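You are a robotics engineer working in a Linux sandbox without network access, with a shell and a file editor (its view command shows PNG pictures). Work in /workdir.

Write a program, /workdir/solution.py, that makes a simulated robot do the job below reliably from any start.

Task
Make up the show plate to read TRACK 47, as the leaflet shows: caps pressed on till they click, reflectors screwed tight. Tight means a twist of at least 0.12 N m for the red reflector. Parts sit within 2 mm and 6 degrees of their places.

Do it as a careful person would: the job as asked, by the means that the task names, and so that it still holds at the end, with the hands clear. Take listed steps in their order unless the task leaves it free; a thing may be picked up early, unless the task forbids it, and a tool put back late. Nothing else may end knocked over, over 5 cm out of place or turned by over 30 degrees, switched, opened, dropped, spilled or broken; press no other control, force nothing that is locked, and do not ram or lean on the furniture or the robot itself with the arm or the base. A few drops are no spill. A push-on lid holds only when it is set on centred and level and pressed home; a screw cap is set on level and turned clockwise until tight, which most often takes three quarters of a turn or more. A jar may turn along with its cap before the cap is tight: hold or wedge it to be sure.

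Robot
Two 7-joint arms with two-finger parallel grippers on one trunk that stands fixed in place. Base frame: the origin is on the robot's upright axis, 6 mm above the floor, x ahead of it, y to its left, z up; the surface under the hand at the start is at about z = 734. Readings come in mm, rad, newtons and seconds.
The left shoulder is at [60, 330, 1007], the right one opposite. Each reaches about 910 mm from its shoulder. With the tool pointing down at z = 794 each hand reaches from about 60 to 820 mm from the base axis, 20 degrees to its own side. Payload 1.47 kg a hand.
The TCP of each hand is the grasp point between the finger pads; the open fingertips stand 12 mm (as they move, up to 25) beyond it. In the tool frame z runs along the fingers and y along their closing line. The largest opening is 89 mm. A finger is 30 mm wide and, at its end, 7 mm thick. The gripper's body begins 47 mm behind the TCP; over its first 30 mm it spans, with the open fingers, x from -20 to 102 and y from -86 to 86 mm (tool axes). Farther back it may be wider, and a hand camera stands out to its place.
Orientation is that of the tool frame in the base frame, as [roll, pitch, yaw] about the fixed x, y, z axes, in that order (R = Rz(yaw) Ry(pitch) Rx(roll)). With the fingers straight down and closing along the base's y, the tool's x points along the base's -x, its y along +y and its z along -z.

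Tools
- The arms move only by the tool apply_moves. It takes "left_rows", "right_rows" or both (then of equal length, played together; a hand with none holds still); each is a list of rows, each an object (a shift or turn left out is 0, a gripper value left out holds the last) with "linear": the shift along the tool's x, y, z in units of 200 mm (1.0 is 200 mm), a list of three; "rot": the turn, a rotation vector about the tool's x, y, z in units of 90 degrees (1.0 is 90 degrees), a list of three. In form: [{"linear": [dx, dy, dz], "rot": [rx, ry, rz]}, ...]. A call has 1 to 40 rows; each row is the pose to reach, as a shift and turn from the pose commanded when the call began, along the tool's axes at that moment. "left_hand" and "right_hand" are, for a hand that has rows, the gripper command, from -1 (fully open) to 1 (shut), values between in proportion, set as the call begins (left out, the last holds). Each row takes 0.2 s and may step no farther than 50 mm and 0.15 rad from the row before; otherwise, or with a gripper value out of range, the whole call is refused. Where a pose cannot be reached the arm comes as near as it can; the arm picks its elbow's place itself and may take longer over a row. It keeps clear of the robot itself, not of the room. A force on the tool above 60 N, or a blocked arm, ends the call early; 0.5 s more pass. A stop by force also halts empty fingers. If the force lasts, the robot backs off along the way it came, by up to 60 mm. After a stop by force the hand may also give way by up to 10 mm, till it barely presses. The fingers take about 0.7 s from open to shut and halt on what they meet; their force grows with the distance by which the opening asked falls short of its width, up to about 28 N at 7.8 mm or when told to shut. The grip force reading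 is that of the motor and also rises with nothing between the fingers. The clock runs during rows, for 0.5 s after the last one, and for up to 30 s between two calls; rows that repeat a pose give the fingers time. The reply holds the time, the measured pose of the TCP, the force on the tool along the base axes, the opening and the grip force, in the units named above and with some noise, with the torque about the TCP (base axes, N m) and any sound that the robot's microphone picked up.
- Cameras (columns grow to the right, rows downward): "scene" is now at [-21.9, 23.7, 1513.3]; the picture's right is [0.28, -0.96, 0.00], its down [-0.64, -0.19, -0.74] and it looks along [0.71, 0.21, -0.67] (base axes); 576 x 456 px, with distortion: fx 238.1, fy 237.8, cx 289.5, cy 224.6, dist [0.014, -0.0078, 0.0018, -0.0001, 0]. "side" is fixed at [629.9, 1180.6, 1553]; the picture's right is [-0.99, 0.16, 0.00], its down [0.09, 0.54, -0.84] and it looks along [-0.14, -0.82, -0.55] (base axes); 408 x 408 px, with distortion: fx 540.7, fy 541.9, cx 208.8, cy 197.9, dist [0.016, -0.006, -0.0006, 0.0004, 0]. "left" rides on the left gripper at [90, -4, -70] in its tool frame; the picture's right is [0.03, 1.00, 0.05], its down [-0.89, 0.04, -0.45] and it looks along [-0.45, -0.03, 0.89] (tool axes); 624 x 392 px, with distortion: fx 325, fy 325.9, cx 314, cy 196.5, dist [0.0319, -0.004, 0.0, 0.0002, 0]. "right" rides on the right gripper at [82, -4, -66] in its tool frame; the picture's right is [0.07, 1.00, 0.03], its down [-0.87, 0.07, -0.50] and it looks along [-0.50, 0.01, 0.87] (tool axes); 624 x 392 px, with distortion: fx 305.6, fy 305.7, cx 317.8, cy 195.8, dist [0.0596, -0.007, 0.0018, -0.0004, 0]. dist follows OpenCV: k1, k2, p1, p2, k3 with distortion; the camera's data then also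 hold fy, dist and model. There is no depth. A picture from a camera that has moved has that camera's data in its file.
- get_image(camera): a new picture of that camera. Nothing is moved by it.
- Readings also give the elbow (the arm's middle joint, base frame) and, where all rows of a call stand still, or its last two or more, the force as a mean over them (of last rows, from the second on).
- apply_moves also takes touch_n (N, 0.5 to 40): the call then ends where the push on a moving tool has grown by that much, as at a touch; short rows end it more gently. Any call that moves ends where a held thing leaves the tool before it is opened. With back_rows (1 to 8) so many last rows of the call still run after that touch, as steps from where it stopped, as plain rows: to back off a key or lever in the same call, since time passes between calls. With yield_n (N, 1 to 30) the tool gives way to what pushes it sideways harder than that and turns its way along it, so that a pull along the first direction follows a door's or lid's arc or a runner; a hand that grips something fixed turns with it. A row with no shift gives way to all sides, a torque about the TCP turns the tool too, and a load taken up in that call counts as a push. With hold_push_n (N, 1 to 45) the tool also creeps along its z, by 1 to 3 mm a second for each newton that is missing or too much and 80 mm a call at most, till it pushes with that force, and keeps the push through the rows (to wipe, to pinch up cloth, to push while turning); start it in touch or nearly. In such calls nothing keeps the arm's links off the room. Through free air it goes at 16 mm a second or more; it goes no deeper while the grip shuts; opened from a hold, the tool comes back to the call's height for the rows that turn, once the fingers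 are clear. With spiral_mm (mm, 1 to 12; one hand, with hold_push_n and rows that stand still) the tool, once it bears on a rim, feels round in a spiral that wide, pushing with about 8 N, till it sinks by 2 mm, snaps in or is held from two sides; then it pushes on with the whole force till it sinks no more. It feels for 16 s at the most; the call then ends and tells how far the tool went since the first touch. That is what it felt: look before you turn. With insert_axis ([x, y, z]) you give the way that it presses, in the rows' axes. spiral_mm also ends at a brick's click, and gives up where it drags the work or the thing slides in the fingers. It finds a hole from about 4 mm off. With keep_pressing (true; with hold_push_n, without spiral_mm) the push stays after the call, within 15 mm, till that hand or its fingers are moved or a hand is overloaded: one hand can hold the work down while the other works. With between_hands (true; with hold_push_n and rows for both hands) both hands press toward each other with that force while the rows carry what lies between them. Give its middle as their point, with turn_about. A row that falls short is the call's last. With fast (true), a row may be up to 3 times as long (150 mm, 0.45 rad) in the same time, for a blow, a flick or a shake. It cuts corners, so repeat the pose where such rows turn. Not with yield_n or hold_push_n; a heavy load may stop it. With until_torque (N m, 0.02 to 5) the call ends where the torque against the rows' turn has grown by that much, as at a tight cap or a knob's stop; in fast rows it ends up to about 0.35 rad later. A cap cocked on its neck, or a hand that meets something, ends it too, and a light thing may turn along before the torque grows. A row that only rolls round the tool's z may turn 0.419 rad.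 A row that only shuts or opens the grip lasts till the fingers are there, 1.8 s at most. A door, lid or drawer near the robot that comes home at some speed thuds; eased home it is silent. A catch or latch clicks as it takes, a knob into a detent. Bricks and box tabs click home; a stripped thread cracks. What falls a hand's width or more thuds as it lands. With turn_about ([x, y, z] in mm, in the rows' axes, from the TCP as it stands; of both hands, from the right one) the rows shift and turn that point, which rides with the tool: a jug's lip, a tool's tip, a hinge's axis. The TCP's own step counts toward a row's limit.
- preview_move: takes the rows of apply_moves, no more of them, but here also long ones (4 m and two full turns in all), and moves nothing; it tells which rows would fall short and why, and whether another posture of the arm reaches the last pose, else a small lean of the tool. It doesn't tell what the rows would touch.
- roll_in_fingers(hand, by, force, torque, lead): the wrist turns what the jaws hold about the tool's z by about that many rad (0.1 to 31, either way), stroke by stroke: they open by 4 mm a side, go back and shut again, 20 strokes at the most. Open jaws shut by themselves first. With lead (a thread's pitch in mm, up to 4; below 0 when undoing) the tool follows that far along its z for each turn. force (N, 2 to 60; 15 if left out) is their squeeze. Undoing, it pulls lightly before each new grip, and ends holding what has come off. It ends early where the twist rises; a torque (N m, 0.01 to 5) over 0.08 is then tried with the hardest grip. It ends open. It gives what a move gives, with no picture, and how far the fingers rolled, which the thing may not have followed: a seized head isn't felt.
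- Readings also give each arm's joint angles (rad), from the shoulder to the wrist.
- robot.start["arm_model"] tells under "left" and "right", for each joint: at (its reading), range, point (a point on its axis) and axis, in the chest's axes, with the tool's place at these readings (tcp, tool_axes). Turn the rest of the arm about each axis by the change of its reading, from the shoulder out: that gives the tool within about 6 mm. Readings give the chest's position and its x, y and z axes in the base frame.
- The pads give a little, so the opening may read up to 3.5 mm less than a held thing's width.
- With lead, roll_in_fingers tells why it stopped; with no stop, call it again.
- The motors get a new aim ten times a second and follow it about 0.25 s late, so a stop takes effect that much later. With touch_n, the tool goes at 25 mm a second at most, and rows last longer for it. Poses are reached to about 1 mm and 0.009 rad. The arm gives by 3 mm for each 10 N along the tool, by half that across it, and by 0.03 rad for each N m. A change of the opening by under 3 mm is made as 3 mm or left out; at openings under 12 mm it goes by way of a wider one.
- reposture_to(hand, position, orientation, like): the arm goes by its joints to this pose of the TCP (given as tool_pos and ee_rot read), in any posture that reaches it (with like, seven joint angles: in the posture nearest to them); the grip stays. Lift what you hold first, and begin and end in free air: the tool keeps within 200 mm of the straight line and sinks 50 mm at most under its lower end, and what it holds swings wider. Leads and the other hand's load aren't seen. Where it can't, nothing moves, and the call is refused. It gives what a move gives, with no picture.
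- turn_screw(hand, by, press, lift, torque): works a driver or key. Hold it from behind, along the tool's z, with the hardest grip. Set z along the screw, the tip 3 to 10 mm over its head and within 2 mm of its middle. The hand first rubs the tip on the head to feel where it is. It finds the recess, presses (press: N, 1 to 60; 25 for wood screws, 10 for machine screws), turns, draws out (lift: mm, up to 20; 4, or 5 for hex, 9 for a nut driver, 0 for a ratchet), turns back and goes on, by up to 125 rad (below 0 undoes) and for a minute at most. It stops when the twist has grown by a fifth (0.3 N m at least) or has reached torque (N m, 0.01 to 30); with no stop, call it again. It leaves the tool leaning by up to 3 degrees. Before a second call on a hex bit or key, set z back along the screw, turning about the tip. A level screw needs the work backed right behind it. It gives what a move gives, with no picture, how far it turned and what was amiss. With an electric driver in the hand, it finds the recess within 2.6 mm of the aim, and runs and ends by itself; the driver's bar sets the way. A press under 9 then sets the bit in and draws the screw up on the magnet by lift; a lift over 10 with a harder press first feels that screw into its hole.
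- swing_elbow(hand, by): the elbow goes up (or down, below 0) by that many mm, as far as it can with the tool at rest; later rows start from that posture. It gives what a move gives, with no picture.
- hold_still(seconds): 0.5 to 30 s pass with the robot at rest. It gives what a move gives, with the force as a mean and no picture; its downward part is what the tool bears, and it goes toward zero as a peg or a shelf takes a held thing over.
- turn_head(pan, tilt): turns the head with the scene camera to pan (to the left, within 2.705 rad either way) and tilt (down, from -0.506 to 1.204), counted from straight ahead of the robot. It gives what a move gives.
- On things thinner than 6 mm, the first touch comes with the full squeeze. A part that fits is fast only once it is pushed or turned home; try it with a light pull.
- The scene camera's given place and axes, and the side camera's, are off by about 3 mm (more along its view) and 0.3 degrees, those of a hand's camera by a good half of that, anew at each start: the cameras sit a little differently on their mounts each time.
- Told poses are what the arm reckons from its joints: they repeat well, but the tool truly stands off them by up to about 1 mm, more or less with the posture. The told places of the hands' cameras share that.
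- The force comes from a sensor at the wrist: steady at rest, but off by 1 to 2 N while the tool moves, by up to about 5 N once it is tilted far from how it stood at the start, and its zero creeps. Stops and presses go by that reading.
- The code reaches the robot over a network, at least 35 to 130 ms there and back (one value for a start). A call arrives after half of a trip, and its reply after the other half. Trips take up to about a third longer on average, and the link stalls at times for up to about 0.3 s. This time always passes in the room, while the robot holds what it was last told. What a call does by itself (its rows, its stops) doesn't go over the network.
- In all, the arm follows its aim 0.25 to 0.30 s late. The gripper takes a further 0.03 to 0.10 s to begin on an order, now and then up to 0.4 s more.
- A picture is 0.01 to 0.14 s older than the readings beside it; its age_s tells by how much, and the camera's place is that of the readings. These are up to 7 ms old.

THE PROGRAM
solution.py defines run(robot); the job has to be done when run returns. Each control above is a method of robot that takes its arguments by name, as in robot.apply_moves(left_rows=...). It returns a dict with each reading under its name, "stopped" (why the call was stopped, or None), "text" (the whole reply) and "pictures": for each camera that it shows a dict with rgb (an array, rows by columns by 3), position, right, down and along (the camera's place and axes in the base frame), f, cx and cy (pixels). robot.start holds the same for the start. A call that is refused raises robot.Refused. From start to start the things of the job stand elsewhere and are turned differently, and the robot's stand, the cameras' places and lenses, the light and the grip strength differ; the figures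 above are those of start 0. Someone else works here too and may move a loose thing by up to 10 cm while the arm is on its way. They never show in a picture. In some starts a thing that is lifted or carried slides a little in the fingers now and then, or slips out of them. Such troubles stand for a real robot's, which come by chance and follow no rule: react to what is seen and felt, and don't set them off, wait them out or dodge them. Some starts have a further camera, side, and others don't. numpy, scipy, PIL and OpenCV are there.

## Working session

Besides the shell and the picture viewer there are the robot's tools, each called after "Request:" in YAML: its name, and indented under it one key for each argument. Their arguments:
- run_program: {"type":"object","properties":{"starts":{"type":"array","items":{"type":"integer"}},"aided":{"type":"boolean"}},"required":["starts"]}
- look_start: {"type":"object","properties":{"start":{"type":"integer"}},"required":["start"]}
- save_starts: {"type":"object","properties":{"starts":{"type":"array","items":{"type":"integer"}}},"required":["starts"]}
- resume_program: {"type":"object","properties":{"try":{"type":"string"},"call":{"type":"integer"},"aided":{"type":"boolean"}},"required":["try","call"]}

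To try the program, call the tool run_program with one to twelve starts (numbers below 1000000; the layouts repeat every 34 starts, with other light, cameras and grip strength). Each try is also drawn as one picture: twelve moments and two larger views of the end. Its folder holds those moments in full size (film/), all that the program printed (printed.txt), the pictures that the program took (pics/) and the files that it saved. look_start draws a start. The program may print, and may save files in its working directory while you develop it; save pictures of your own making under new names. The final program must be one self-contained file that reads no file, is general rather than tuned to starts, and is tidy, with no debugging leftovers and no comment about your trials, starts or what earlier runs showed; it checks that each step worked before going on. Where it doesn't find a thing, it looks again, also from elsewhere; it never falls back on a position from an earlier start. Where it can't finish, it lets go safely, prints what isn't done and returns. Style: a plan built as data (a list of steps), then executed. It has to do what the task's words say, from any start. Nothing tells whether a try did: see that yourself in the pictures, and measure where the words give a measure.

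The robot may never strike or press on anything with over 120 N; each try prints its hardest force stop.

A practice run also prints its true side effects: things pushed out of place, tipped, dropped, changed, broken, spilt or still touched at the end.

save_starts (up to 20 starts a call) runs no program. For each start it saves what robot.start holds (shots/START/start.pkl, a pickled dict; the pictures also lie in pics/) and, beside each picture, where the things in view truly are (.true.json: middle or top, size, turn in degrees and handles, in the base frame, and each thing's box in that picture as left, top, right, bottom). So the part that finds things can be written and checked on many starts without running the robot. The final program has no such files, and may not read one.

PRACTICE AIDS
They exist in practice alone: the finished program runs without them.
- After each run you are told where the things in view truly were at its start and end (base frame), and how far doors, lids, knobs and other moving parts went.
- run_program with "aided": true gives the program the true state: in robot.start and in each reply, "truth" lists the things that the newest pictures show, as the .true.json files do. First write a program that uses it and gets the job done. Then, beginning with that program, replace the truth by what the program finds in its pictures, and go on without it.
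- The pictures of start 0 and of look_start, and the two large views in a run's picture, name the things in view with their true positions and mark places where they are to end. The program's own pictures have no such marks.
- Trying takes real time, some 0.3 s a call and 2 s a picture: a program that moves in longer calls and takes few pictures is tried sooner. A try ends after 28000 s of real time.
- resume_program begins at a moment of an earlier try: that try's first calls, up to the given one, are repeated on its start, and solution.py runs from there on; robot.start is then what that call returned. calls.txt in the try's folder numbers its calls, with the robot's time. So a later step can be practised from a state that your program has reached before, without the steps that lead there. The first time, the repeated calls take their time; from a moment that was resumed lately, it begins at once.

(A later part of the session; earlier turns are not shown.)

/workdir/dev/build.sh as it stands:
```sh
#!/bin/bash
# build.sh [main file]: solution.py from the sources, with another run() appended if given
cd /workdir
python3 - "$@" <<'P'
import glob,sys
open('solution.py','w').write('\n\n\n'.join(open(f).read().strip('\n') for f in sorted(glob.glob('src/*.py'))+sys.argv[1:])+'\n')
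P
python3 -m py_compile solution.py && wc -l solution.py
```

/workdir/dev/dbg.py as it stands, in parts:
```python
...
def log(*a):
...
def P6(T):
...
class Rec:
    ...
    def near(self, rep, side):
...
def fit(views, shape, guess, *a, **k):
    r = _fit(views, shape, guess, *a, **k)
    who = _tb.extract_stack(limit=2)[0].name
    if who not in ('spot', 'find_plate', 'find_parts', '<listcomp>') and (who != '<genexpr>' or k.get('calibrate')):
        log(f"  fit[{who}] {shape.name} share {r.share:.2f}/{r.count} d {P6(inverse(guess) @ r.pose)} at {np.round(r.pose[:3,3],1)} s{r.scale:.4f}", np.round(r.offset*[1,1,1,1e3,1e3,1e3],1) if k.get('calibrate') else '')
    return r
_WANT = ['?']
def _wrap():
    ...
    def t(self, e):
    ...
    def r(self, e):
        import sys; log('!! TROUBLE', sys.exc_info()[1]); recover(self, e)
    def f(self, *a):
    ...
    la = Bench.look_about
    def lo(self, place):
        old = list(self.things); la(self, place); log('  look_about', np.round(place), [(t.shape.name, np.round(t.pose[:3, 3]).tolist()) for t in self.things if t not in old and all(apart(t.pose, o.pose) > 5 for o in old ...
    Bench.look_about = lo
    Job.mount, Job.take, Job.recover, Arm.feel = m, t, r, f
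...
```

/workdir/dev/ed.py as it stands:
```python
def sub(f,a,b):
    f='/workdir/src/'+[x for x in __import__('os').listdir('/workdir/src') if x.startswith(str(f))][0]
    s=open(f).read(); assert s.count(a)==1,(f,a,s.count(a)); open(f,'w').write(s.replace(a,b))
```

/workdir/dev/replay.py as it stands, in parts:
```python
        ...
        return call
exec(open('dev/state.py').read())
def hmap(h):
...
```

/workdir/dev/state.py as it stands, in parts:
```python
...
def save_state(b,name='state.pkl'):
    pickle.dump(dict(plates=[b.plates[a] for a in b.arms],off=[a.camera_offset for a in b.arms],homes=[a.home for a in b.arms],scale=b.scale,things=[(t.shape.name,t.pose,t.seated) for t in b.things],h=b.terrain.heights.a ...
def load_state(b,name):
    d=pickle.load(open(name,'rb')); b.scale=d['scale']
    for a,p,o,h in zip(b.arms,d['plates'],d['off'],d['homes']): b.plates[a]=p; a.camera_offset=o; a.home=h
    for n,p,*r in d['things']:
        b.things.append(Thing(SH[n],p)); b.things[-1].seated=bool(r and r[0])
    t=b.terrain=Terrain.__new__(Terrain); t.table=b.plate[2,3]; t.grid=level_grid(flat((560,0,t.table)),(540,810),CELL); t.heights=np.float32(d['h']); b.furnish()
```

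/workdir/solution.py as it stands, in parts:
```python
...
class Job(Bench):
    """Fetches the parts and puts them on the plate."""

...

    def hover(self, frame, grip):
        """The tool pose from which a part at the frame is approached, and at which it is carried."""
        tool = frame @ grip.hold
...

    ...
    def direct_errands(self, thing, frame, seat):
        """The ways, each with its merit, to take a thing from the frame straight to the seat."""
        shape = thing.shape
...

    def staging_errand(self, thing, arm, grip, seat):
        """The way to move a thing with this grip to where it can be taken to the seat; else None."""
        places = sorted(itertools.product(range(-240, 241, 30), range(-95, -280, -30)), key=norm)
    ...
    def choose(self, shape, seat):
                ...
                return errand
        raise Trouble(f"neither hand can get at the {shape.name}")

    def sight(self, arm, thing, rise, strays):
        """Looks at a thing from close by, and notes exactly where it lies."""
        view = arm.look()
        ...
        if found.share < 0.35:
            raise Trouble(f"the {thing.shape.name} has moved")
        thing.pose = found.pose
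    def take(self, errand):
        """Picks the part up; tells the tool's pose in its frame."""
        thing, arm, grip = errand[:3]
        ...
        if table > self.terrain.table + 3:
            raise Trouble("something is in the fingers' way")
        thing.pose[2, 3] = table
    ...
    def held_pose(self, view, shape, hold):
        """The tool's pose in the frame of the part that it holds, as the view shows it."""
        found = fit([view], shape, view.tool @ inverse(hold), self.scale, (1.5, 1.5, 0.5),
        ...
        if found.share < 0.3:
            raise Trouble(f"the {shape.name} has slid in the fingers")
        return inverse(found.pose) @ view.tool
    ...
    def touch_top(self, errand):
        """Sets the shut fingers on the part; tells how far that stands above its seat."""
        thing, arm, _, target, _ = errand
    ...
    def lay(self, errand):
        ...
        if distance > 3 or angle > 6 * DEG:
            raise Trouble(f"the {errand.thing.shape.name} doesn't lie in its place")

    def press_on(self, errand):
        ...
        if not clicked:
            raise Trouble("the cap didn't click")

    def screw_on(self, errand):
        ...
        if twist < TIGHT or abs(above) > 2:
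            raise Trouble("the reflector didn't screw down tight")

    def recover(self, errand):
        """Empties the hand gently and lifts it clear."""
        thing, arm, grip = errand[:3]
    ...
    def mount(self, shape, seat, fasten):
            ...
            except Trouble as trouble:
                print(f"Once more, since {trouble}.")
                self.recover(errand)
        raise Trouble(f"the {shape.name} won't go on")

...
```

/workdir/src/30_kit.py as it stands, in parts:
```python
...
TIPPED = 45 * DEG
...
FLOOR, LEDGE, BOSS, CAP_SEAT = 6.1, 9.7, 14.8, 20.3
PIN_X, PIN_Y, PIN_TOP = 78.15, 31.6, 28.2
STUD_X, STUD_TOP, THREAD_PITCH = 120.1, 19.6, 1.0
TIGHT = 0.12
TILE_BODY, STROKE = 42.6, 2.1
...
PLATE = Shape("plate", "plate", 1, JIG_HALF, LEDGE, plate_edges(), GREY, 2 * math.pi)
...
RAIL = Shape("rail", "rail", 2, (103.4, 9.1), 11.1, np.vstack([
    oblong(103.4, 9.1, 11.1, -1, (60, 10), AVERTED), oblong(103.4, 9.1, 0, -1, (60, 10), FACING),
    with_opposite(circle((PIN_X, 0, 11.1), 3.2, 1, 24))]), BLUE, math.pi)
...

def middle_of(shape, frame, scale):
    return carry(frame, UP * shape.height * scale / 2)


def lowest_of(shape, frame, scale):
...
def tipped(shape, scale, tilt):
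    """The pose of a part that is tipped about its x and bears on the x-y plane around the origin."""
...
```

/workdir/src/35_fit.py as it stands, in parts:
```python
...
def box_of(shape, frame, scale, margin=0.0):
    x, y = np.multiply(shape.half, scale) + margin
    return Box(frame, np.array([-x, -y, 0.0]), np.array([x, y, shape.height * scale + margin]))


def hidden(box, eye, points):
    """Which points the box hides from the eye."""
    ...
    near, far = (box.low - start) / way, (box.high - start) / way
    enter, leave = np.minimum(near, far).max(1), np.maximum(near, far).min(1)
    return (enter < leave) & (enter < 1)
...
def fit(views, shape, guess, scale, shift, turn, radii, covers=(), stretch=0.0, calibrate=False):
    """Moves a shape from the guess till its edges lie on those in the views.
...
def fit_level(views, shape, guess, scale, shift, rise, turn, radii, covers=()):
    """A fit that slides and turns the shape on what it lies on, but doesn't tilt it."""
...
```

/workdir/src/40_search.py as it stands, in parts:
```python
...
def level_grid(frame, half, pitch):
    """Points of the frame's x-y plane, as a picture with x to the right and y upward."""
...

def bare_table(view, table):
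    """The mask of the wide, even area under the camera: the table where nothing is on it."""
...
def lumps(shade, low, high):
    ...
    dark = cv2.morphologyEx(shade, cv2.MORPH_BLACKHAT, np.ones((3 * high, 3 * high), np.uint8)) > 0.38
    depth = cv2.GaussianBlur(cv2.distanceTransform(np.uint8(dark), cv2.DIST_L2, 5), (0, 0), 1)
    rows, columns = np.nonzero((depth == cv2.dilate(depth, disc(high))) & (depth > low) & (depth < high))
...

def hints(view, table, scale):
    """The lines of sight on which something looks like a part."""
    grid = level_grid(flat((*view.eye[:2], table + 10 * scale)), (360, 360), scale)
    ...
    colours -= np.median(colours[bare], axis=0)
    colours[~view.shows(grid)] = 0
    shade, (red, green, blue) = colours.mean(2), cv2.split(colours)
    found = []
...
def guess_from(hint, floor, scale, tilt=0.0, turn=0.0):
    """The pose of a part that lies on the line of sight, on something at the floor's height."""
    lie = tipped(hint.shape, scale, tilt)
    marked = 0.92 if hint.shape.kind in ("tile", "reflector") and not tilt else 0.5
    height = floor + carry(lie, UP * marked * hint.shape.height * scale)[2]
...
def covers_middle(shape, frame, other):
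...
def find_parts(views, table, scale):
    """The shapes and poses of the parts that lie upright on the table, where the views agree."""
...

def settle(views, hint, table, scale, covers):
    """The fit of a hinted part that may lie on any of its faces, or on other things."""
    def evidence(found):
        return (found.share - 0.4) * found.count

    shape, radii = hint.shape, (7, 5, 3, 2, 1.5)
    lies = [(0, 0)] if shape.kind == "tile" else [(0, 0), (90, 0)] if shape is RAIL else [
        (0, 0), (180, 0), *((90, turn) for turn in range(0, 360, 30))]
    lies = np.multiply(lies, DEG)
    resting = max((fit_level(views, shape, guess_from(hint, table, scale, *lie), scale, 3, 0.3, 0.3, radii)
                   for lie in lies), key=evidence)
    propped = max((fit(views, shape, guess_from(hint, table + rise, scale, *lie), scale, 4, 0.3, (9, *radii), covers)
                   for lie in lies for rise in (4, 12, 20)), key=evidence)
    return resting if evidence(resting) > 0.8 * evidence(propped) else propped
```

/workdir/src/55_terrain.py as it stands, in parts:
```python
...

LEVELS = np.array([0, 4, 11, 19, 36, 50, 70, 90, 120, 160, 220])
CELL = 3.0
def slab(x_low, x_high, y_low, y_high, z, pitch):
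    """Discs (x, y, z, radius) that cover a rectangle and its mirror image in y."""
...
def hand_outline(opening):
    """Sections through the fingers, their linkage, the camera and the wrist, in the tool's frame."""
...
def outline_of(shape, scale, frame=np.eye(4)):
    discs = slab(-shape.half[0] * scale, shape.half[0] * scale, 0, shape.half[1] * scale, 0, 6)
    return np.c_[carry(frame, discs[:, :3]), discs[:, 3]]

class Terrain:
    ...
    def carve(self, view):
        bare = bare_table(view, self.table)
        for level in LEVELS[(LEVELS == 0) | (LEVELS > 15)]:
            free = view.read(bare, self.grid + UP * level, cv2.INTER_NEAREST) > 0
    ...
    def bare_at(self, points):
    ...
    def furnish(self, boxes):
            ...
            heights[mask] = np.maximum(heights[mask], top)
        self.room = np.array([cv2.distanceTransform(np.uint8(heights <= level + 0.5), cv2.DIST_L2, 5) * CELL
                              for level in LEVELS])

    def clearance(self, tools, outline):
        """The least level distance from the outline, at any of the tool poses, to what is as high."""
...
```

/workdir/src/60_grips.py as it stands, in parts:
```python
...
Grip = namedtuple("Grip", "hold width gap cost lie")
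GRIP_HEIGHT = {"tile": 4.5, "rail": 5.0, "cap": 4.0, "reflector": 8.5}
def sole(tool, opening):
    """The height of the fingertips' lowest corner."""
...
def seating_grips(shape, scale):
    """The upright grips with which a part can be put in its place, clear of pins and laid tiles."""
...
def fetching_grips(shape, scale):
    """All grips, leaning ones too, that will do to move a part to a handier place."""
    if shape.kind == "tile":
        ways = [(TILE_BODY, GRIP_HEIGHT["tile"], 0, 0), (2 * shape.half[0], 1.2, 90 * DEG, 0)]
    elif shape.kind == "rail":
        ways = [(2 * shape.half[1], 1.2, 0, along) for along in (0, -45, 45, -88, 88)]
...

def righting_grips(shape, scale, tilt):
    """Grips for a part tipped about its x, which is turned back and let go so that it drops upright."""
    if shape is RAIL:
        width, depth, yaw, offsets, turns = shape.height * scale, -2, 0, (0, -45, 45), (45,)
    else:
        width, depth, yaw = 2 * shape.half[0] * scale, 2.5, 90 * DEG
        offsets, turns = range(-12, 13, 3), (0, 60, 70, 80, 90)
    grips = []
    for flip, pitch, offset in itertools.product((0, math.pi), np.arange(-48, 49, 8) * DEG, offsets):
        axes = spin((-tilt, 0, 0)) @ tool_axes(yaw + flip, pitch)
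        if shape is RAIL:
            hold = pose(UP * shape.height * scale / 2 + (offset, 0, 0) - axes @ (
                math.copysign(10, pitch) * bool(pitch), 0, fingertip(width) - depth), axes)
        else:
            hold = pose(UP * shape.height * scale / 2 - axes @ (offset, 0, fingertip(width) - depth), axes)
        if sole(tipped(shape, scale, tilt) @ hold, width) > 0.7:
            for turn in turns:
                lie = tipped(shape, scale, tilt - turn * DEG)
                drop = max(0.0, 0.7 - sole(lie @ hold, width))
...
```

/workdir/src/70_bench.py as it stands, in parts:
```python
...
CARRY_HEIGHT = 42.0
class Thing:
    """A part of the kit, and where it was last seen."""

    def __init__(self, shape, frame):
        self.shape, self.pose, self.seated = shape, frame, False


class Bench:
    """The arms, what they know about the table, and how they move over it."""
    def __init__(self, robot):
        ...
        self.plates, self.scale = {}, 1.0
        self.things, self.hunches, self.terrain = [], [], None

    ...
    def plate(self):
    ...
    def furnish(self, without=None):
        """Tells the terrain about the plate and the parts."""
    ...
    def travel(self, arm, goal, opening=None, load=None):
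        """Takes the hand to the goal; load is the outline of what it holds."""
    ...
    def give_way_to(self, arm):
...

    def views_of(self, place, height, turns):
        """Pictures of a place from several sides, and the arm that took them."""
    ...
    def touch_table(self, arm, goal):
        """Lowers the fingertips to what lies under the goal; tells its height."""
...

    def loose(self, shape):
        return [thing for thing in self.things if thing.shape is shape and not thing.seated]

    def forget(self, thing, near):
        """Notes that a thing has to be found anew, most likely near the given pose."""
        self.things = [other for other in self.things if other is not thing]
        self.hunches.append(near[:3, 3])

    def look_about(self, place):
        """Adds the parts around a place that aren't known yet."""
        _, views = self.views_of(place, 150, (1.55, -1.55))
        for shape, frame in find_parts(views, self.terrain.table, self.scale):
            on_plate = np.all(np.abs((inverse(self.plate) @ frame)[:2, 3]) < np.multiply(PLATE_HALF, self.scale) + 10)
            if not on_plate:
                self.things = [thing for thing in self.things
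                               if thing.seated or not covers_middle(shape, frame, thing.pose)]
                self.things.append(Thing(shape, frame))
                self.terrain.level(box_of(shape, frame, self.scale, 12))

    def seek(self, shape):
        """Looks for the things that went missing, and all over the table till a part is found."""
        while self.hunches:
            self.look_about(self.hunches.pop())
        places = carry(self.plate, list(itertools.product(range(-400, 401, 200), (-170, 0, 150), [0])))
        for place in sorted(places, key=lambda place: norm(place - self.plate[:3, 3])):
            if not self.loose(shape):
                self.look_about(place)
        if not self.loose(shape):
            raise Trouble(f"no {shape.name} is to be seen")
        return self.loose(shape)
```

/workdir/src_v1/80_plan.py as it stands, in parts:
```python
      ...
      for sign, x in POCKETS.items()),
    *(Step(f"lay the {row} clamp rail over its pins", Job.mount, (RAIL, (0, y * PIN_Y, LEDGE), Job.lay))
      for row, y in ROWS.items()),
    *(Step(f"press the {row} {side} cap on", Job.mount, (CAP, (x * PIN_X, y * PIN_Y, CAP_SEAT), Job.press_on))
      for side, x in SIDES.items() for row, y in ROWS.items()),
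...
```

```bash
cd /workdir && python3 - <<'E'
import sys,re; sys.path.insert(0,'dev')
from ed import sub
# ---- search
sub(40,'''def hints(view, table, scale):
    """The lines of sight on which something looks like a part."""''','''def hints(view, table, scale, known=()):
    """The lines of sight, past the known boxes, on which something looks like a part."""''')
sub(40,'''    colours[~view.shows(grid)] = 0
''','''    for blank in (~view.shows(grid), *(hidden(box, view.eye, 2 * grid - view.eye) for box in known)):
        colours[blank] = 0
''')
sub(35,"np.minimum(near, far).max(1), np.maximum(near, far).min(1)","np.minimum(near, far).max(-1), np.maximum(near, far).min(-1)")
s=open('src/40_search.py').read(); s=s[:s.index('def settle(')]+'''def evidence(found):
    return (found.share - 0.4) * found.count


def settle(views, hint, table, scale, covers):
    """The fit of a hinted part that may lie on any of its faces, or on other things."""
    shape, radii, fits = hint.shape, (7, 5, 3, 2, 1.5), []
    for tilt in np.array(LIES[shape.kind]):
        for turn in [0] if shape.period or tilt % 180 == 0 else range(0, 360, 30):
            guesses = [guess_from(hint, table + rise, scale, tilt * DEG, turn * DEG) for rise in (0, 9, 18, 27)]
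            likelihood = 0.85 if tilt else 1.0
            fits.append((likelihood, fit_level(views, shape, guesses[0], scale, 3, 0.3, 0.3, radii, covers)))
            fits += [(0.8 * likelihood, fit(views, shape, guess, scale, 4, 0.3, (9, *radii), covers))
                     for guess in guesses]
    found = max(fits, key=lambda entry: entry[0] * evidence(entry[1]))[1]
    if shape.period:
        return found
    level = flat(found.pose[:3, 3], math.atan2(found.pose[0, 2], -found.pose[1, 2]))
    return found._replace(pose=level @ pose(axes=spin((tilt_of(found.pose), 0, 0))))
'''
s=s.replace("np.array(LIES[shape.kind])","LIES[shape.kind]")
open('src/40_search.py','w').write(s)
sub(30,'''

def middle_of(''','''
# The tilts, in degrees, at which a part can come to rest.
LIES = {"tile": (0,), "rail": (0, 90), "cap": (0, 90, 180), "reflector": (0, 52, 90, 180)}


def middle_of(''')
# ---- terrain
sub(55,"LEVELS = np.array([0, 4, 11, 19, 36,","LEVELS = np.array([0, 4, 9.7, 11, 16.5, 19, 21, 36,")
sub(55,"(LEVELS > 15)","(LEVELS > 18)")
sub(55,'''    discs = slab(-shape.half[0] * scale, shape.half[0] * scale, 0, shape.half[1] * scale, 0, 6)
''','''    x, y = np.multiply(shape.half, scale)
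    discs = np.vstack([slab(-x, x, 0, y, z, 6) for z in (0, shape.height * scale)])
''')
sub(55,'''        self.room = np.array([cv2.distanceTransform(np.uint8(heights <= level + 0.5), cv2.DIST_L2, 5) * CELL
                              for level in LEVELS])
''','''        self.room = CELL * np.array([depth_in(heights <= level) - depth_in(heights > level) for level in LEVELS + 0.5])
''')
sub(40,'''def bare_table(''','''def depth_in(mask):
    return cv2.distanceTransform(np.uint8(mask), cv2.DIST_L2, 5).clip(0, 999)


def bare_table(''')
sub(40,"cv2.distanceTransform(np.uint8(dark), cv2.DIST_L2, 5)","depth_in(dark)")
# ---- grips
s=open('src/60_grips.py').read(); s=s[:s.index('def righting_grips(')]+'''def righting_grips(shape, scale, tilt):
    """Grips for a part tipped about its x, which is turned back and let go so that it falls upright."""
    if shape is RAIL:
        width, depth, yaw, offsets, turns = shape.height * scale, -2, 0, (0, -45, 45), (45,)
    else:
        width, depth, yaw = 2 * shape.half[0] * scale, 2.5, 90 * DEG
        offsets, turns = range(-12, 13, 3), (0, 60, 70, 80, 90)
    for flip, pitch, offset in itertools.product((0, math.pi), np.arange(-48, 49, 8) * DEG, offsets):
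        axes = spin((-tilt, 0, 0)) @ tool_axes(yaw + flip, pitch)
        along, on_pad = (offset, 10 * np.sign(pitch)) if shape is RAIL else (0, offset)
        hold = pose((along, 0, shape.height * scale / 2) - axes @ (on_pad, 0, fingertip(width) - depth), axes)
        for turn in turns if sole(tipped(shape, scale, tilt) @ hold, width) > 0.7 else ():
            lie = tipped(shape, scale, tilt - turn * DEG)
            drop = max(0.0, 0.7 - sole(lie @ hold, width))
            cost = 6 * abs(pitch) + drop + 0.25 * tilt_of(lie) / DEG + 0.02 * abs(offset)
            yield Grip(hold, width, width + 12, cost, shifted(lie, UP * drop))
'''
open('src/60_grips.py','w').write(s)
# ---- bench
sub(70,'''    """A part of the kit, and where it was last seen."""

    def __init__(self, shape, frame):
        self.shape, self.pose, self.seated = shape, frame, False
''','''    """A part of the kit, where it was last seen, and its seat on the plate once it is mounted."""

    def __init__(self, shape, frame):
        self.shape, self.pose, self.seat = shape, frame, None
''')
sub(70,"self.things, self.hunches, self.terrain = [], [], None","self.things, self.terrain, self.hunch = [], None, None")
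sub(70,'''    def views_of(self, place, height, turns):''','''    def views_of(self, place, height):''')
sub(70,"        for turn in turns:\n","        for turn in (1.55, 0, -1.55):\n")
s=open('src/70_bench.py').read(); s=s[:s.index('    def loose(')]+'''    def loose(self, shape):
        return [thing for thing in self.things if thing.shape is shape and not thing.seat]

    def missing(self, shape):
        return sum(thing.shape is shape for thing in self.things) < shape.count

    def covers(self, without=None, margin=0.0):
        return [box_of(thing.shape, thing.pose, self.scale, margin) for thing in self.things
                if thing.seat and thing is not without]

    def plate_in(self, views, arm, covers=()):
        """The plate's pose as the views show it; it has a little play in its jig."""
        return fit(views, PLATE, self.plates[arm], self.scale, (0.7, 0.7, 0.4), (0, 0, 0.003), (4, 3, 2, 1.5),
                   [*covers, *self.covers(margin=1)]).pose

    def forget(self, thing, near):
        """Notes that a thing has to be found anew, most likely near the given pose."""
        self.things.remove(thing)
        self.hunch = near[:3, 3]

    def note(self, shape, frame):
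        self.things.append(Thing(shape, frame))
        if not self.terrain.bare_at(frame[:3, 3]):
            self.terrain.level(box_of(shape, frame, self.scale, 10))

    def suspects(self, views, shape):
        """The places, each with its hint, where the views may show a part that isn't known yet."""
        table = self.terrain.table
        known = [box_of(thing.shape, thing.pose, self.scale, 1.5) for thing in self.things
                 if thing.shape is shape or not (thing.shape.period or shape.period)]
        fits = [(settle(views, hint, table, self.scale, self.covers()), hint) for view in views
                for hint in hints(view, table, self.scale, known) if hint.shape is shape]
        suspects = []
        for found, hint in sorted(fits, key=lambda entry: -evidence(entry[0])):
            place = middle_of(shape, found.pose, self.scale)
            if (evidence(found) > 0 and self.terrain.bare_at(level_grid(flat(place), (25, 25), 5)).any()
                    and all(norm(place - other) > 15 for other, _ in suspects)):
                suspects.append((place, hint))
        return suspects[:3]

    def look_about(self, place, shape):
        """Notes the parts around a place, and looks closely for a missing one that may lie anyhow."""
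        _, views = self.views_of(place, 150)
        for other, frame in find_parts(views, self.terrain.table, self.scale):
            if other is not shape and not covers_middle(PLATE, self.plate, frame):
                self.things = [thing for thing in self.things if not covers_middle(other, frame, thing.pose)]
                self.note(other, frame)
        for spot, hint in self.suspects(views, shape):
            if self.missing(shape):
                arm, views = self.views_of(spot, 150 if shape is RAIL else 90)
                found = settle(views, hint, self.plates[arm][2, 3], self.scale, self.covers())
                frame = self.plate @ inverse(self.plates[arm]) @ found.pose
                if (found.share > 0.52 and sum(view.shows([frame[:3, 3]])[0] for view in views) > 1
                        and lowest_of(shape, frame, self.scale) > self.terrain.table - 5):
                    self.note(shape, frame)

    def seek(self, shape):
        """The loose parts of a shape; a missing one is looked for where it was lost, then all over."""
        start = self.plate[:3, 3] if self.hunch is None else self.hunch
        places = carry(self.plate, list(itertools.product(range(-400, 401, 160), (-170, 0, 150), [0])))
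        for place in sorted([start, *places], key=lambda place: norm(place - start)):
            if self.missing(shape):
                self.look_about(place, shape)
        if not self.loose(shape):
            raise Trouble(f"no {shape.name} is to be seen")
        return self.loose(shape)
'''
open('src/70_bench.py','w').write(s)
E
cat > src/75_job.py <<'E'
# ---------------------------------------------------------------- handling the parts

# seat: the part's place in the plate's frame; target: where it is to go now; final: whether that
# is its seat or only a handier place.
Errand = namedtuple("Errand", "thing arm grip target seat final")

# The height over the table at which a part meets the plate, and how far above its seat it may
# come to rest before it is fastened.
FITS = {"tile": (FLOOR + 10.2, 3), "rail": (PIN_TOP, 5), "cap": (PIN_TOP, 5), "reflector": (STUD_TOP, 6)}


class Job(Bench):
    """Fetches the parts and puts them on the plate."""

    def __init__(self, robot):
        super().__init__(robot)
        self.botched = []

    def seat_pose(self, arm, seat):
        return self.plates[arm] @ pose(np.multiply(seat, self.scale))

    def hover(self, frame, grip):
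        """The tool pose from which a part at the frame is approached, and at which it is carried."""
        tool = frame @ grip.hold
        return backed(tool, max(15, self.terrain.table + CARRY_HEIGHT - frame[2, 3]) / -tool[2, 2])

    def room_for(self, arm, frame, grip):
        """The hand's clearance with a part at the frame; minus infinity if the arm can't get there."""
        tools = [frame @ grip.hold, self.hover(frame, grip)]
        if (tools[0][2, 2] > -0.3 or any(arm.joints_for(tool) is None for tool in tools)
                or any(apart(tools[0], other.home) < 220 for other in self.arms if other is not arm)):
            return -math.inf
        return min(self.terrain.clearance(tools, hand_outline(opening)) for opening in (grip.width, grip.gap))

    def botches(self, tool):
        """How often a grasp from about this tool pose has failed."""
        return sum(apart(tool, other) < 6 and norm((tool - other)[:3, :3]) < 0.4 for other in self.botched)

    def direct_errands(self, thing, frame, seat):
        """The ways, each with its merit, to take a thing from the frame straight to the seat."""
        for arm, grip in itertools.product(self.arms, seating_grips(thing.shape, self.scale)):
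            room = self.room_for(arm, frame, grip)
            if room > 2 and self.botches(frame @ grip.hold) < 2:
                first = arm.joints_for(frame @ grip.hold)
                for turn in np.arange(0, 6.2, thing.shape.period or 45 * DEG):
                    target = self.seat_pose(arm, seat) @ flat((0, 0, 0), turn)
                    if self.room_for(arm, target, grip) > -math.inf:
                        last = arm.joints_for(target @ grip.hold)
                        yield (min(room, 15) - abs(last[6] - first[6]) - abs(last[6]) + 3 * min(last[3], 1.4)
                               + 2 * (not arm.parked)), Errand(thing, arm, grip, target, seat, True)

    def staging_errand(self, thing, arm, grip, seat):
        """The way to move a thing with this grip to where it can be taken to the seat; else None."""
        outline, margin = outline_of(thing.shape, self.scale), 22 + 15 * min(1, tilt_of(grip.lie))
        places = sorted(itertools.product(range(-240, 241, 30), range(-95, -280, -30)), key=norm)
        for place, turn in itertools.product(places, (0, 2, 1, 3)):
            frame = self.seat_pose(arm, (*place, 0)) @ flat((0, 0, 0), turn * 90 * DEG)
            if (self.terrain.clearance([frame], outline) > margin and self.room_for(arm, frame @ grip.lie, grip) > 10
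                    and all(any(self.direct_errands(thing, shifted(frame, (x, 0, 0)), seat)) for x in (0, 15))):
                return Errand(thing, arm, grip, frame @ grip.lie, seat, False)
        return None

    def fetching_errand(self, thing, seat, least_room):
        """The best way to move a thing to a handier place, or to set it upright; else None."""
        self.furnish(thing)
        shape, tilt, options = thing.shape, tilt_of(thing.pose), []
        grips = righting_grips(shape, self.scale, tilt) if tilt > TIPPED else fetching_grips(shape, self.scale)
        for arm, grip in itertools.product(self.arms, grips):
            room = self.room_for(arm, thing.pose, grip) - least_room
            if room > 0:
                options.append((40 / (room + 2) + grip.cost + 5 * self.botches(thing.pose @ grip.hold), arm, grip))
        errands = (self.staging_errand(thing, arm, grip, seat)
                   for _, arm, grip in sorted(options, key=lambda option: option[0]))
        return next(filter(None, errands), None)

    def on_seat(self, thing, seat):
        """Whether a loose part already lies where it is to be fastened."""
        off = inverse(self.seat_pose(self.arms[0], seat)) @ thing.pose
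        if thing.shape.period:
            return (norm(off[:2, 3]) < 2 and off[2, 3] < 1.2 and tilt_of(off) < 2 * DEG
                    and abs(wrap(yaw_of(off), thing.shape.period)) < 4 * DEG)
        return norm(off[:2, 3]) < 3 and off[2, 3] < FITS[thing.shape.kind][1] and tilt_of(off) < 15 * DEG

    def choose(self, shape, seat):
        things, options = self.seek(shape), []
        things = [thing for thing in things if self.on_seat(thing, seat)] or [
            thing for thing in things if covers_middle(PLATE, self.plate, thing.pose)] or things
        for thing in things:
            if self.on_seat(thing, seat) or tilt_of(thing.pose) < DEG:
                self.furnish(thing)
                options += self.direct_errands(thing, flat(thing.pose[:3, 3], yaw_of(thing.pose)), seat)
        if options:
            return max(options, key=lambda option: option[0])[1]
        things.sort(key=lambda thing: apart(thing.pose, self.plate))
        for least_room, thing in itertools.product((0, -9), things):
            errand = self.fetching_errand(thing, seat, least_room)
            if errand:
                return errand
        raise Trouble(f"neither hand can get at the {shape.name}")

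    def sight(self, arm, thing, rise, strays):
        """Looks at a thing from close by, and notes exactly where it lies."""
        view = arm.look()
        found = max((fit_level([view], thing.shape, shifted(thing.pose, (x, y, 0)), self.scale, 2, rise, 0.05,
                               (7, 5, 3, 2, 1.5), self.covers()) for x in strays for y in strays),
                    key=lambda result: result.share)
        if found.share < 0.35:
            raise Trouble(f"the {thing.shape.name} has moved")
        thing.pose = found.pose

    def approach(self, errand, frame):
        self.give_way_to(errand.arm)
        self.furnish(errand.thing)
        self.travel(errand.arm, self.hover(frame, errand.grip), errand.grip.gap)

    def take(self, errand):
        """Picks the part up; tells the tool's pose in its frame."""
        thing, arm, grip = errand[:3]
        table = self.plates[arm][2, 3]
        on_table = abs(lowest_of(thing.shape, thing.pose, self.scale) - table) < 2.4
        self.botched.append(thing.pose @ grip.hold)
        self.approach(errand, thing.pose)
        self.sight(arm, thing, 1 if on_table else 0.1, (0, -6, 6))
        arm.move(self.hover(thing.pose, grip))
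        goal = thing.pose @ grip.hold
        floor = self.touch_table(arm, goal) if on_table else sole(goal, arm.opening) + arm.feel(goal, 8, 0)
        if on_table and floor < table + 2.4:
            thing.pose = shifted(thing.pose, UP * (floor - lowest_of(thing.shape, thing.pose, self.scale)))
        elif floor > sole(goal, arm.opening) + 1.5:
            raise Trouble("something is in the fingers' way")
        self.sight(arm, thing, 0.1, (0,))
        arm.move(thing.pose @ grip.hold)
        arm.grasp(grip.width)
        self.botched.pop()
        miss = (inverse(arm.aim) @ arm.tool)[:3, 3]
        arm.move(self.hover(thing.pose, grip), 10)
        return grip.hold @ pose(miss * (1, 0, 1))

    def held_pose(self, view, shape, hold):
        """The tool's pose in the frame of the part that it holds, as the view shows it."""
        guess = view.tool @ inverse(hold)
        found = fit_level([view], shape, guess, self.scale, 1.5, 0.5, 0.005, (7, 5, 3, 2, 1.5))
        if found.share < 0.22 or apart(found.pose, guess) > 1.8:
            raise Trouble(f"the {shape.name} has slid in the fingers")
        return inverse(found.pose) @ view.tool

    def carry_to(self, errand):
        thing, arm, grip, target = errand[:4]
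        self.furnish(thing)
        self.travel(arm, self.hover(target, grip), load=outline_of(thing.shape, self.scale, inverse(grip.hold)))

    def withdraw(self, errand):
        errand.arm.move(self.hover(errand.target, errand.grip), 10)

    def let_go(self, errand, opening):
        errand.arm.ease()
        errand.arm.set_fingers(opening)
        self.withdraw(errand)
        errand.thing.pose = errand.target

    def set_down(self, errand):
        thing, arm, grip, target = errand[:4]
        self.carry_to(errand)
        above = arm.feel(target @ grip.hold, 6, 4)
        if above > 6.5:
            self.terrain.level(box_of(thing.shape, target, self.scale), above)
            raise Trouble(f"something lies under the {thing.shape.name}")
        self.let_go(errand, grip.gap)
        if tilt_of(grip.lie) > DEG or grip.lie[2, 3] > 1:
            self.forget(thing, target)

    def insert(self, arm, shape, target, hold):
        """Lowers a held part onto its seat, feeling about if it catches."""
        goal, nudge = target @ hold, np.zeros(3)
        for attempt in range(8):
            if arm.feel(shifted(goal, nudge), 30, 3) < FITS[shape.kind][1]:
                return
            miss = (arm.tool - goal)[:3, 3] * (1, 1, 0)
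            nudge = spin(UP * 2.4 * attempt) @ (0.6 * math.sqrt(attempt), 0, 0) - 0.5 * (miss - nudge)
            arm.move(shifted(arm.aim, UP * 4))
            self.held_pose(arm.look(), shape, hold)
            arm.move(shifted(goal, nudge + UP * (arm.aim - goal)[2, 3]), rest=0)
        raise Trouble(f"the {shape.name} doesn't go into its seat")

    def put(self, errand, hold):
        """Brings the held part over its seat by sight and lowers it by feel."""
        thing, arm, grip, target = errand[:4]
        on_plate = inverse(self.plates[arm]) @ target
        entry = FITS[thing.shape.kind][0] * self.scale - on_plate[2, 3]
        self.carry_to(errand)
        for rise in (7, 1.5):
            view = arm.look()
            hold = self.held_pose(view, thing.shape, hold)
            load = box_of(thing.shape, view.tool @ inverse(hold), self.scale, 1)
            target = self.plate_in([view], arm, [load]) @ on_plate
            arm.move(shifted(target @ hold, UP * (entry + rise)), 5, touch_n=3)
        self.insert(arm, thing.shape, target, hold)
        return errand._replace(target=target, grip=grip._replace(hold=hold))

    def touch_top(self, errand):
        """Sets the shut fingers on the part; tells how far that stands above its seat."""
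        thing, arm, _, target = errand[:4]
        arm.set_fingers(0)
        top = target[:3, 3] + UP * (thing.shape.height * self.scale + fingertip(0))
        goal = pose(top, tool_axes(angles_of(arm.aim)[0]))
        arm.move(shifted(goal, UP * 12), 10)
        return arm.feel(goal, 7, 3)

    def lies_right(self, views, arm, thing, distance, angle):
        """Whether the views show a part within a distance and an angle of where it was put."""
        place = self.plate_in(views, arm) @ inverse(self.plates[arm]) @ thing.pose
        found = fit(views, thing.shape, place, self.scale, 1, 0.03, (5, 3, 2, 1.5), self.covers(thing))
        off = inverse(place) @ found.pose
        return found.share > 0.25 and norm(off[:3, 3]) < distance and norm(spin_of(off[:3, :3])) < angle

    def lay(self, errand):
        self.let_go(errand, errand.grip.width + 5)
        if not self.lies_right([errand.arm.look()], errand.arm, errand.thing, 3, 6 * DEG):
            raise Trouble(f"the {errand.thing.shape.name} doesn't lie in its place")

    def press_on(self, errand):
        self.let_go(errand, errand.grip.gap)
        clicked = abs(self.touch_top(errand)) < 4 and errand.arm.press_till_click(48)
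        self.withdraw(errand)
        if not clicked:
            raise Trouble("the cap didn't click")

    def screw_on(self, errand):
        arm, twist = errand.arm, 0.0
        for _ in range(4):
            above = arm.tool[2, 3] - (errand.target @ errand.grip.hold)[2, 3]
            if arm.screw(15, 1.5 * TIGHT, THREAD_PITCH if above > 0.5 else 0.1):
                arm.set_fingers(0)
                twist = arm.twist(2.5 * TIGHT)
                if twist > 1.25 * TIGHT:
                    break
        arm.set_fingers(errand.grip.gap)
        self.withdraw(errand)
        above = self.touch_top(errand)
        self.withdraw(errand)
        if twist < TIGHT or abs(above) > 2:
            raise Trouble("the reflector didn't screw down tight")

    def lift_clear(self, arm, grip):
        arm.move(self.hover(arm.aim @ inverse(grip.hold), grip), 10)

    def recover(self, errand):
        """Empties the hand gently and lifts it clear; the part has to be looked at anew."""
        thing, arm, grip = errand[:3]
        for _ in range(3):
            with contextlib.suppress(Trouble):
                if arm.held:
                    self.lift_clear(arm, grip)
                    self.furnish(thing)
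                    self.set_down(self.staging_errand(thing, arm, grip, errand.seat)
                                  or errand._replace(target=thing.pose))
                    return
        with contextlib.suppress(Trouble):
            if arm.held:
                self.touch_table(arm, arm.aim)
                arm.ease()
        arm.set_fingers(max(arm.opening, grip.width) + 5)
        self.forget(thing, arm.aim @ inverse(grip.hold))
        self.lift_clear(arm, grip)

    def mount(self, shape, seat, fasten):
        """Puts a part of the shape on its seat and fastens it."""
        self.botched.clear()
        for arm in self.arms:
            arm.sounds = ""
        for _ in range(16):
            errand = self.choose(shape, seat)
            try:
                if not errand.final:
                    self.take(errand)
                    self.set_down(errand)
                    continue
                if self.on_seat(errand.thing, seat):
                    self.approach(errand, errand.target)
                    errand.arm.feel(errand.target @ errand.grip.hold, 15, 0)
                else:
                    errand = self.put(errand, self.take(errand))
                errand.thing.pose, errand.thing.seat = errand.target, seat
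                return fasten(self, errand)
            except (Trouble, self.robot.Refused) as trouble:
                print(f"Once more, since {trouble}.")
                self.recover(errand)
        raise Trouble(f"the {shape.name} won't go on")

    def inspect(self, kind):
        """Looks at the laid parts of a kind from three sides, and lays anew any that is off."""
        for _ in range(4):
            arm, views = self.views_of(self.plate[:3, 3], 110)
            wrong = [thing for thing in self.things if thing.seat and thing.shape.kind == kind
                     and not self.lies_right(views, arm, thing, 2, 3.5 * DEG)]
            if not wrong:
                return
            self.forget(wrong[0], wrong[0].pose)
            self.mount(wrong[0].shape, wrong[0].seat, Job.lay)
        raise Trouble(f"a {kind} keeps lying askew")
E
```

```text
(no output)
```

```bash
cd /workdir && python3 - <<'E'
import sys,re; sys.path.insert(0,'dev')
from ed import sub
s=open('src/75_job.py').read(); s=s[:s.index('    def inspect(')]+'''    def inspect(self, kind):
        """Looks at the laid parts of a kind from three sides, and lays anew any that is off."""
        arm, views = self.views_of(self.plate[:3, 3], 110)
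        for thing in [thing for thing in self.things if thing.seat and thing.shape.kind == kind
                      and not self.lies_right(views, arm, thing, 2, 3.5 * DEG)]:
            print(f"The {thing.shape.name} needs a closer look.")
            self.forget(thing, thing.pose)
            self.mount(thing.shape, thing.seat, Job.lay)
'''
open('src/75_job.py','w').write(s)
sub(75,"def direct_errands(self, thing, frame, seat):","def direct_errands(self, thing, frame, seat, least_room=2):")
sub(75,"if room > 2 and self.botches","if room > least_room and self.botches")
sub(75,'''        things, options = self.seek(shape), []
        things = [thing for thing in things if self.on_seat(thing, seat)] or [
            thing for thing in things if covers_middle(PLATE, self.plate, thing.pose)] or things
        for thing in things:
            if self.on_seat(thing, seat) or tilt_of(thing.pose) < DEG:
                self.furnish(thing)
                options += self.direct_errands(thing, flat(thing.pose[:3, 3], yaw_of(thing.pose)), seat)
''','''        """The next errand towards a part of the shape on the seat; parts on the plate come first."""
        things, options = self.seek(shape), []
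        things = [thing for thing in things if covers_middle(PLATE, self.plate, thing.pose)] or things
        for thing in things:
            self.furnish(thing)
            if self.on_seat(thing, seat):
                options += self.direct_errands(thing, thing.pose, seat, -50)
            elif tilt_of(thing.pose) < DEG:
                options += self.direct_errands(thing, thing.pose, seat)
''')
sub(75,'''        thing, arm, grip = errand[:3]
        for _ in range(3):''','''        thing, arm, grip = errand[:3]
        thing.seat = None
        for _ in range(3):''')
sub(75,"arm.set_fingers(max(arm.opening, grip.width) + 5)\n        self.forget(thing, arm.aim @ inverse(grip.hold))","arm.set_fingers(grip.gap)\n        self.forget(thing, arm.aim @ inverse(grip.hold))")
sub(75,'''"""Empties the hand gently and lifts it clear; the part has to be looked at anew."""''','''"""Empties the hand gently and lifts it clear."""''')
sub(75,"self.forget(thing, target)","self.forget(thing)")
sub(75,"self.forget(thing, thing.pose)","self.forget(thing)")
sub(70,"self.things, self.terrain, self.hunch = [], None, None","self.things, self.hunches, self.terrain = [], [], None")
sub(70,'''    def forget(self, thing, near):
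        """Notes that a thing has to be found anew, most likely near the given pose."""
        self.things.remove(thing)
        self.hunch = near[:3, 3]
''','''    def forget(self, thing, *near):
        """Notes that a thing has to be found anew, near the given poses or where it was last seen."""
        self.things.remove(thing)
        self.hunches = [frame[:3, 3] for frame in near if apart(frame, thing.pose) > 50] + [thing.pose[:3, 3]]
''')
sub(70,'''        start = self.plate[:3, 3] if self.hunch is None else self.hunch
        places = carry(self.plate, list(itertools.product(range(-400, 401, 160), (-170, 0, 150), [0])))
        for place in sorted([start, *places], key=lambda place: norm(place - start)):
''','''        hunches, self.hunches = self.hunches or [self.plate[:3, 3]], []
        places = carry(self.plate, list(itertools.product(range(-400, 401, 160), (-170, 0, 150), [0])))
        for place in hunches + sorted(places, key=lambda place: norm(place - hunches[0])):
''')
sub(60,'''        ways = [(TILE_BODY, GRIP_HEIGHT["tile"], 0, 0), (2 * shape.half[0], 1.2, 90 * DEG, 0)]
''','''        ways = [(TILE_BODY, GRIP_HEIGHT["tile"], 0, along) for along in (0, -4, 4, -9, 9)]
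        ways.append((2 * shape.half[0], 1.2, 90 * DEG, 0))
''')
sub(80,'''    *(Step(f"lay the {row}''','''    Step("check the tiles", Job.inspect, ("tile",)),
    *(Step(f"lay the {row}''')
sub(80,'''    *(Step(f"press the''','''    Step("check the rails", Job.inspect, ("rail",)),
    *(Step(f"press the''')
# dev wrappers
s=open('dev/dbg.py').read()
s=s.replace("""    who = _tb.extract_stack(limit=2)[0].name
    if who not in ('spot', 'find_plate', 'find_parts', '<listcomp>') and (who != '<genexpr>' or k.get('calibrate')):""","""    import sys; fr = sys._getframe(1); who = fr.f_code.co_name
    if who == 'fit_level': who = fr.f_back.f_code.co_name
    if who in ('held_pose', 'plate_in', 'lies_right') or k.get('calibrate'):""")
a=s.index("    def lo(self, place):"); b=s.index("    Bench.look_about = lo")
s=s[:a]+"""    def lo(self, place, shape):
        old = list(self.things); log('  >look_about', np.round(place)); la(self, place, shape); log(' = found', [(t.shape.name, P6(t.pose)) for t in self.things if t not in old and all(apart(t.pose, o.pose) > 5 for o in old)])
    tt, tw = Job.touch_top, Arm.twist
    def tw2(self, e):
        r = tw(self, e); log('  REFL twist', round(r, 2)); return r
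    Arm.twist = tw2
    ins = Job.inspect
    def i2(self, kind):
        n = len(self.robot.calls) - 1; log('== inspect', kind, 'call', n); save_state(self, f'state{n}.pkl'); ins(self, kind)
    PLAN[:] = [s._replace(action=i2) if s.action is ins else s for s in PLAN]
"""+s[b:]
s=s.replace("_WANT = ['?']","""_settle = settle
def settle(views, hint, table, scale, covers):
    f = _settle(views, hint, table, scale, covers)
    log(f"  settle {hint.shape.name} {P6(f.pose)} low {lowest_of(hint.shape, f.pose, scale) - table:.1f} share {f.share:.2f}/{f.count}"); return f
_WANT = ['?']""")
s=s.replace("log('!! TROUBLE', sys.exc_info()[1]); recover(self, e)","log('!! TROUBLE', sys.exc_info()[1]); recover(self, e); save_state(self, f'state{len(self.robot.calls) - 1}.pkl')")
open('dev/dbg.py','w').write(s)
s=open('dev/state.py').read()
s=s.replace("t.seated) for","t.seat) for").replace("scale=b.scale,","scale=b.scale,hunches=b.hunches,")
s=s.replace("b.things[-1].seated=bool(r and r[0])","b.things[-1].seat=(tuple((inverse(b.plate)@p)[:3,3]/b.scale) if r[0] is True else r[0] or None) if r else None").replace("b.scale=d['scale']","b.scale=d['scale']; b.hunches=d.get('hunches',[])")
open('dev/state.py','w').write(s)
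E
cat > dev/R <<'E'
#!/bin/bash
# R run state_call first_step [n_steps] [python]: build a resume program; prints the try's own call number
cat > /workdir/dev/main_x.py <<P
def _resume(job):
    load_state(job, '/workdir/runs/$1/state$2.pkl')
    $5
PLAN[:] = [Step('resume', _resume, ())] + PLAN[$3:$3 + ${4:-99}]
P
cd /workdir; dev/build.sh dev/state.py dev/dbg.py dev/main_x.py
E
chmod +x dev/R; ls runs/027_start27/state* runs/027_start12/state* runs/027_start33/state*| tr '\n' ' '; grep -n "^ *157[0-4]\b" runs/027_start27/calls.txt; grep "#157[0-4] " runs/027_start27/log.txt | cut -c1-150; grep "#15[6-9] \|#16[0-2] " runs/027_start12/log.txt | cut -c1-120;  grep "#10[89] \|#11[0-4] " runs/027_start33/log.txt | cut -c1-120
```

```text
runs/027_start12/state118.pkl runs/027_start12/state76.pkl runs/027_start27/state108.pkl runs/027_start27/state150.pkl runs/027_start27/state213.pkl runs/027_start27/state255.pkl runs/027_start27/state297.pkl runs/027_start27/state340.pkl runs/027_start27/state384.pkl runs/027_start27/state76.pkl runs/027_start27/state888.pkl runs/027_start33/state76.pkl 1570:1570 2227.1 s reposture_to
1571:1571 2228.7 s apply_moves
1572:1572 2230.1 s apply_moves
1573:1573 2231.3 s apply_moves
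1574:1574 2232.1 s reposture_to
   #1570 2227.1 repos r 0  [730.3, -111.3, 819.4] F[0.6, -0.6, -1.9] Tz0.01 w18.1 q3=-224.1 
   #1571 2228.7 apply r 9  [645.4, -101.2, 818.9] F[0.2, -0.4, -0.9] Tz0.02 w13.2 q3=-210.2 row 5: the held thing left the tool; the commanded pose is
   #1572 2230.1 apply r 3 {'right_hand': 0.48} [645.5, -101.2, 818.8] F[0.6, -0.6, -0.6] Tz0.02 w22.8 q3=-210.2 
   #1573 2231.3 apply r 3  [645.2, -101.5, 833.9] F[0.2, -0.6, -0.9] Tz0.0 w23.2 q3=-213.1 
   #1574 2232.1 repos r 0  [645.1, -101.4, 833.6] F[0.1, -0.8, -0.7] Tz0.0 w23.2 q3=-212.9 
   #156 276.6 apply l 2  [602.3, 4.8, 787.6] F[-1.8, 0.8, 3.2] Tz0.01 w43.7 q3=239.0 
   #157 277.4 apply l 1  [602.3, 4.8, 789.6] F[-0.8, 0.2, -0.6] Tz-0.01 w43.7 q3=239.1 
   #158 278.1 apply l 1  [602.4, 4.8, 789.7] F[-0.7, 0.3, -0.6] Tz0.0 w43.7 q3=239.1 
   #159 279.6 apply l 13 {'touch_n': 2.5} [603.4, 3.9, 790.1] F[-0.6, -0.4, 2.8] Tz-0.01 w36.1 q3=238.9 row 4: touch
   #160 281.0 apply l 3 {'left_hand': -0.09} [602.2, 4.1, 788.7] F[-0.9, -1.1, 2.3] Tz-0.03 w48.3 q3=239.0 
   #161 282.4 apply l 4  [602.1, 4.4, 814.0] F[-0.7, 0.3, -0.7] Tz0.0 w48.1 q3=242.0 
   #162 283.8 repos l 0  [601.9, 5.3, 816.7] F[-0.4, 0.2, -0.5] Tz0.0 w48.1 q3=182.0 
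   #108 174.7 apply l 1  [645.1, 20.4, 789.5] F[-0.2, -0.1, 0.3] Tz0.01 w43.2 q3=201.0 
   #109 175.4 apply l 1  [645.1, 21.5, 789.4] F[-0.1, 0.4, -0.2] Tz0.01 w43.2 q3=201.0 
   #110 177.0 apply l 12 {'touch_n': 2.5} [645.7, 22.4, 787.6] F[-0.1, 0.0, 0.3] Tz0.03 w43.2 q3=201.0 row 5: touch
   #111 178.0 apply l 2  [645.6, 21.4, 790.4] F[-2.9, 1.3, 6.4] Tz0.04 w36.3 q3=201.0 
   #112 179.8 apply l 3 {'left_hand': -0.08} [645.7, 21.5, 790.3] F[-0.4, 0.1, -0.3] Tz0.01 w48.0 q3=201.1 
   #113 181.3 apply l 5  [645.7, 21.7, 817.4] F[-0.4, 0.2, -0.1] Tz0.0 w48.0 q3=204.0 
   #114 182.3 repos l 0  [646.0, 22.1, 817.4] F[-0.1, 0.0, -0.2] Tz0.01 w48.0 q3=188.0 
```

```bash
cd /workdir; dev/R 027_start12 118 2 2 "job.forget(job.loose(TILES['R'])[0], job.arms[0].aim)"
```

```text
1741 solution.py
```

Request:
resume_program:
  try: "027_start12"
  call: 162
  aided: true

```text
start 12: the program ran to its end; ended at 416 s after 83 calls; force stops 0; side effects: none; picture: runs/029_start12/film.png
truly, at the start (base frame, mm): letter t tile middle [722.0, 312.0, 751.0], turned 42.0 degrees; letter r tile middle [729.0, 184.0, 751.0], turned 161.0 degrees; letter a tile middle [707.0, -33.0, 751.0], turned -179.0 degrees; letter c tile middle [662.0, 185.0, 751.0], turned -95.0 degrees; letter k tile middle [699.0, 252.0, 751.0], turned 90.0 degrees; figure four tile middle [492.0, 275.0, 751.0], turned -23.0 degrees; figure seven tile middle [575.0, 328.0, 751.0], turned 52.0 degrees; clamp rail middle [512.0, -21.0, 752.0], turned -81.0 degrees; clamp rail middle [792.0, -44.0, 752.0], turned -87.0 degrees; black push cap middle [594.0, -282.0, 752.0], turned 104.0 degrees; black push cap middle [691.0, -227.0, 752.0], turned 168.0 degrees; black push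 cap middle [754.0, -267.0, 752.0], turned -179.0 degrees; black push cap middle [631.0, -442.0, 752.0], turned -24.0 degrees; red reflector middle [674.0, -297.0, 755.0], turned 53.0 degrees; red reflector middle [697.0, -107.0, 755.0], turned -59.0 degrees; show plate back middle [607.0, -56.0, 762.0], turned -85.0 degrees
truly, at the end (base frame, mm): letter t tile middle [600.0, 35.0, 758.0], turned -85.0 degrees; letter r tile middle [602.0, 6.0, 758.0], turned -85.0 degrees; letter a tile middle [605.0, -23.0, 758.0], turned -85.0 degrees; letter c tile middle [662.0, 185.0, 751.0], turned -95.0 degrees; letter k tile middle [699.0, 252.0, 751.0], turned 90.0 degrees; figure four tile middle [492.0, 275.0, 751.0], turned -23.0 degrees; figure seven tile middle [575.0, 328.0, 751.0], turned 52.0 degrees; clamp rail middle [512.0, -21.0, 752.0], turned -81.0 degrees; clamp rail middle [792.0, -44.0, 752.0], turned -87.0 degrees; black push cap middle [594.0, -282.0, 752.0], turned 104.0 degrees; black push cap middle [691.0, -227.0, 752.0], turned 168.0 degrees; black push cap middle [754.0, -267.0, 752.0], turned -179.0 degrees; black push cap middle [631.0, -442.0, 752.0], turned -24.0 degrees; red reflector middle [674.0, -297.0, 755.0], turned 53.0 degrees; red reflector middle [697.0, -107.0, 755.0], turned -59.0 degrees; purple bolt pot middle [469.0, 391.0, 775.0], turned -169.0 degrees
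Done: the plate reads TRACK 47.
```

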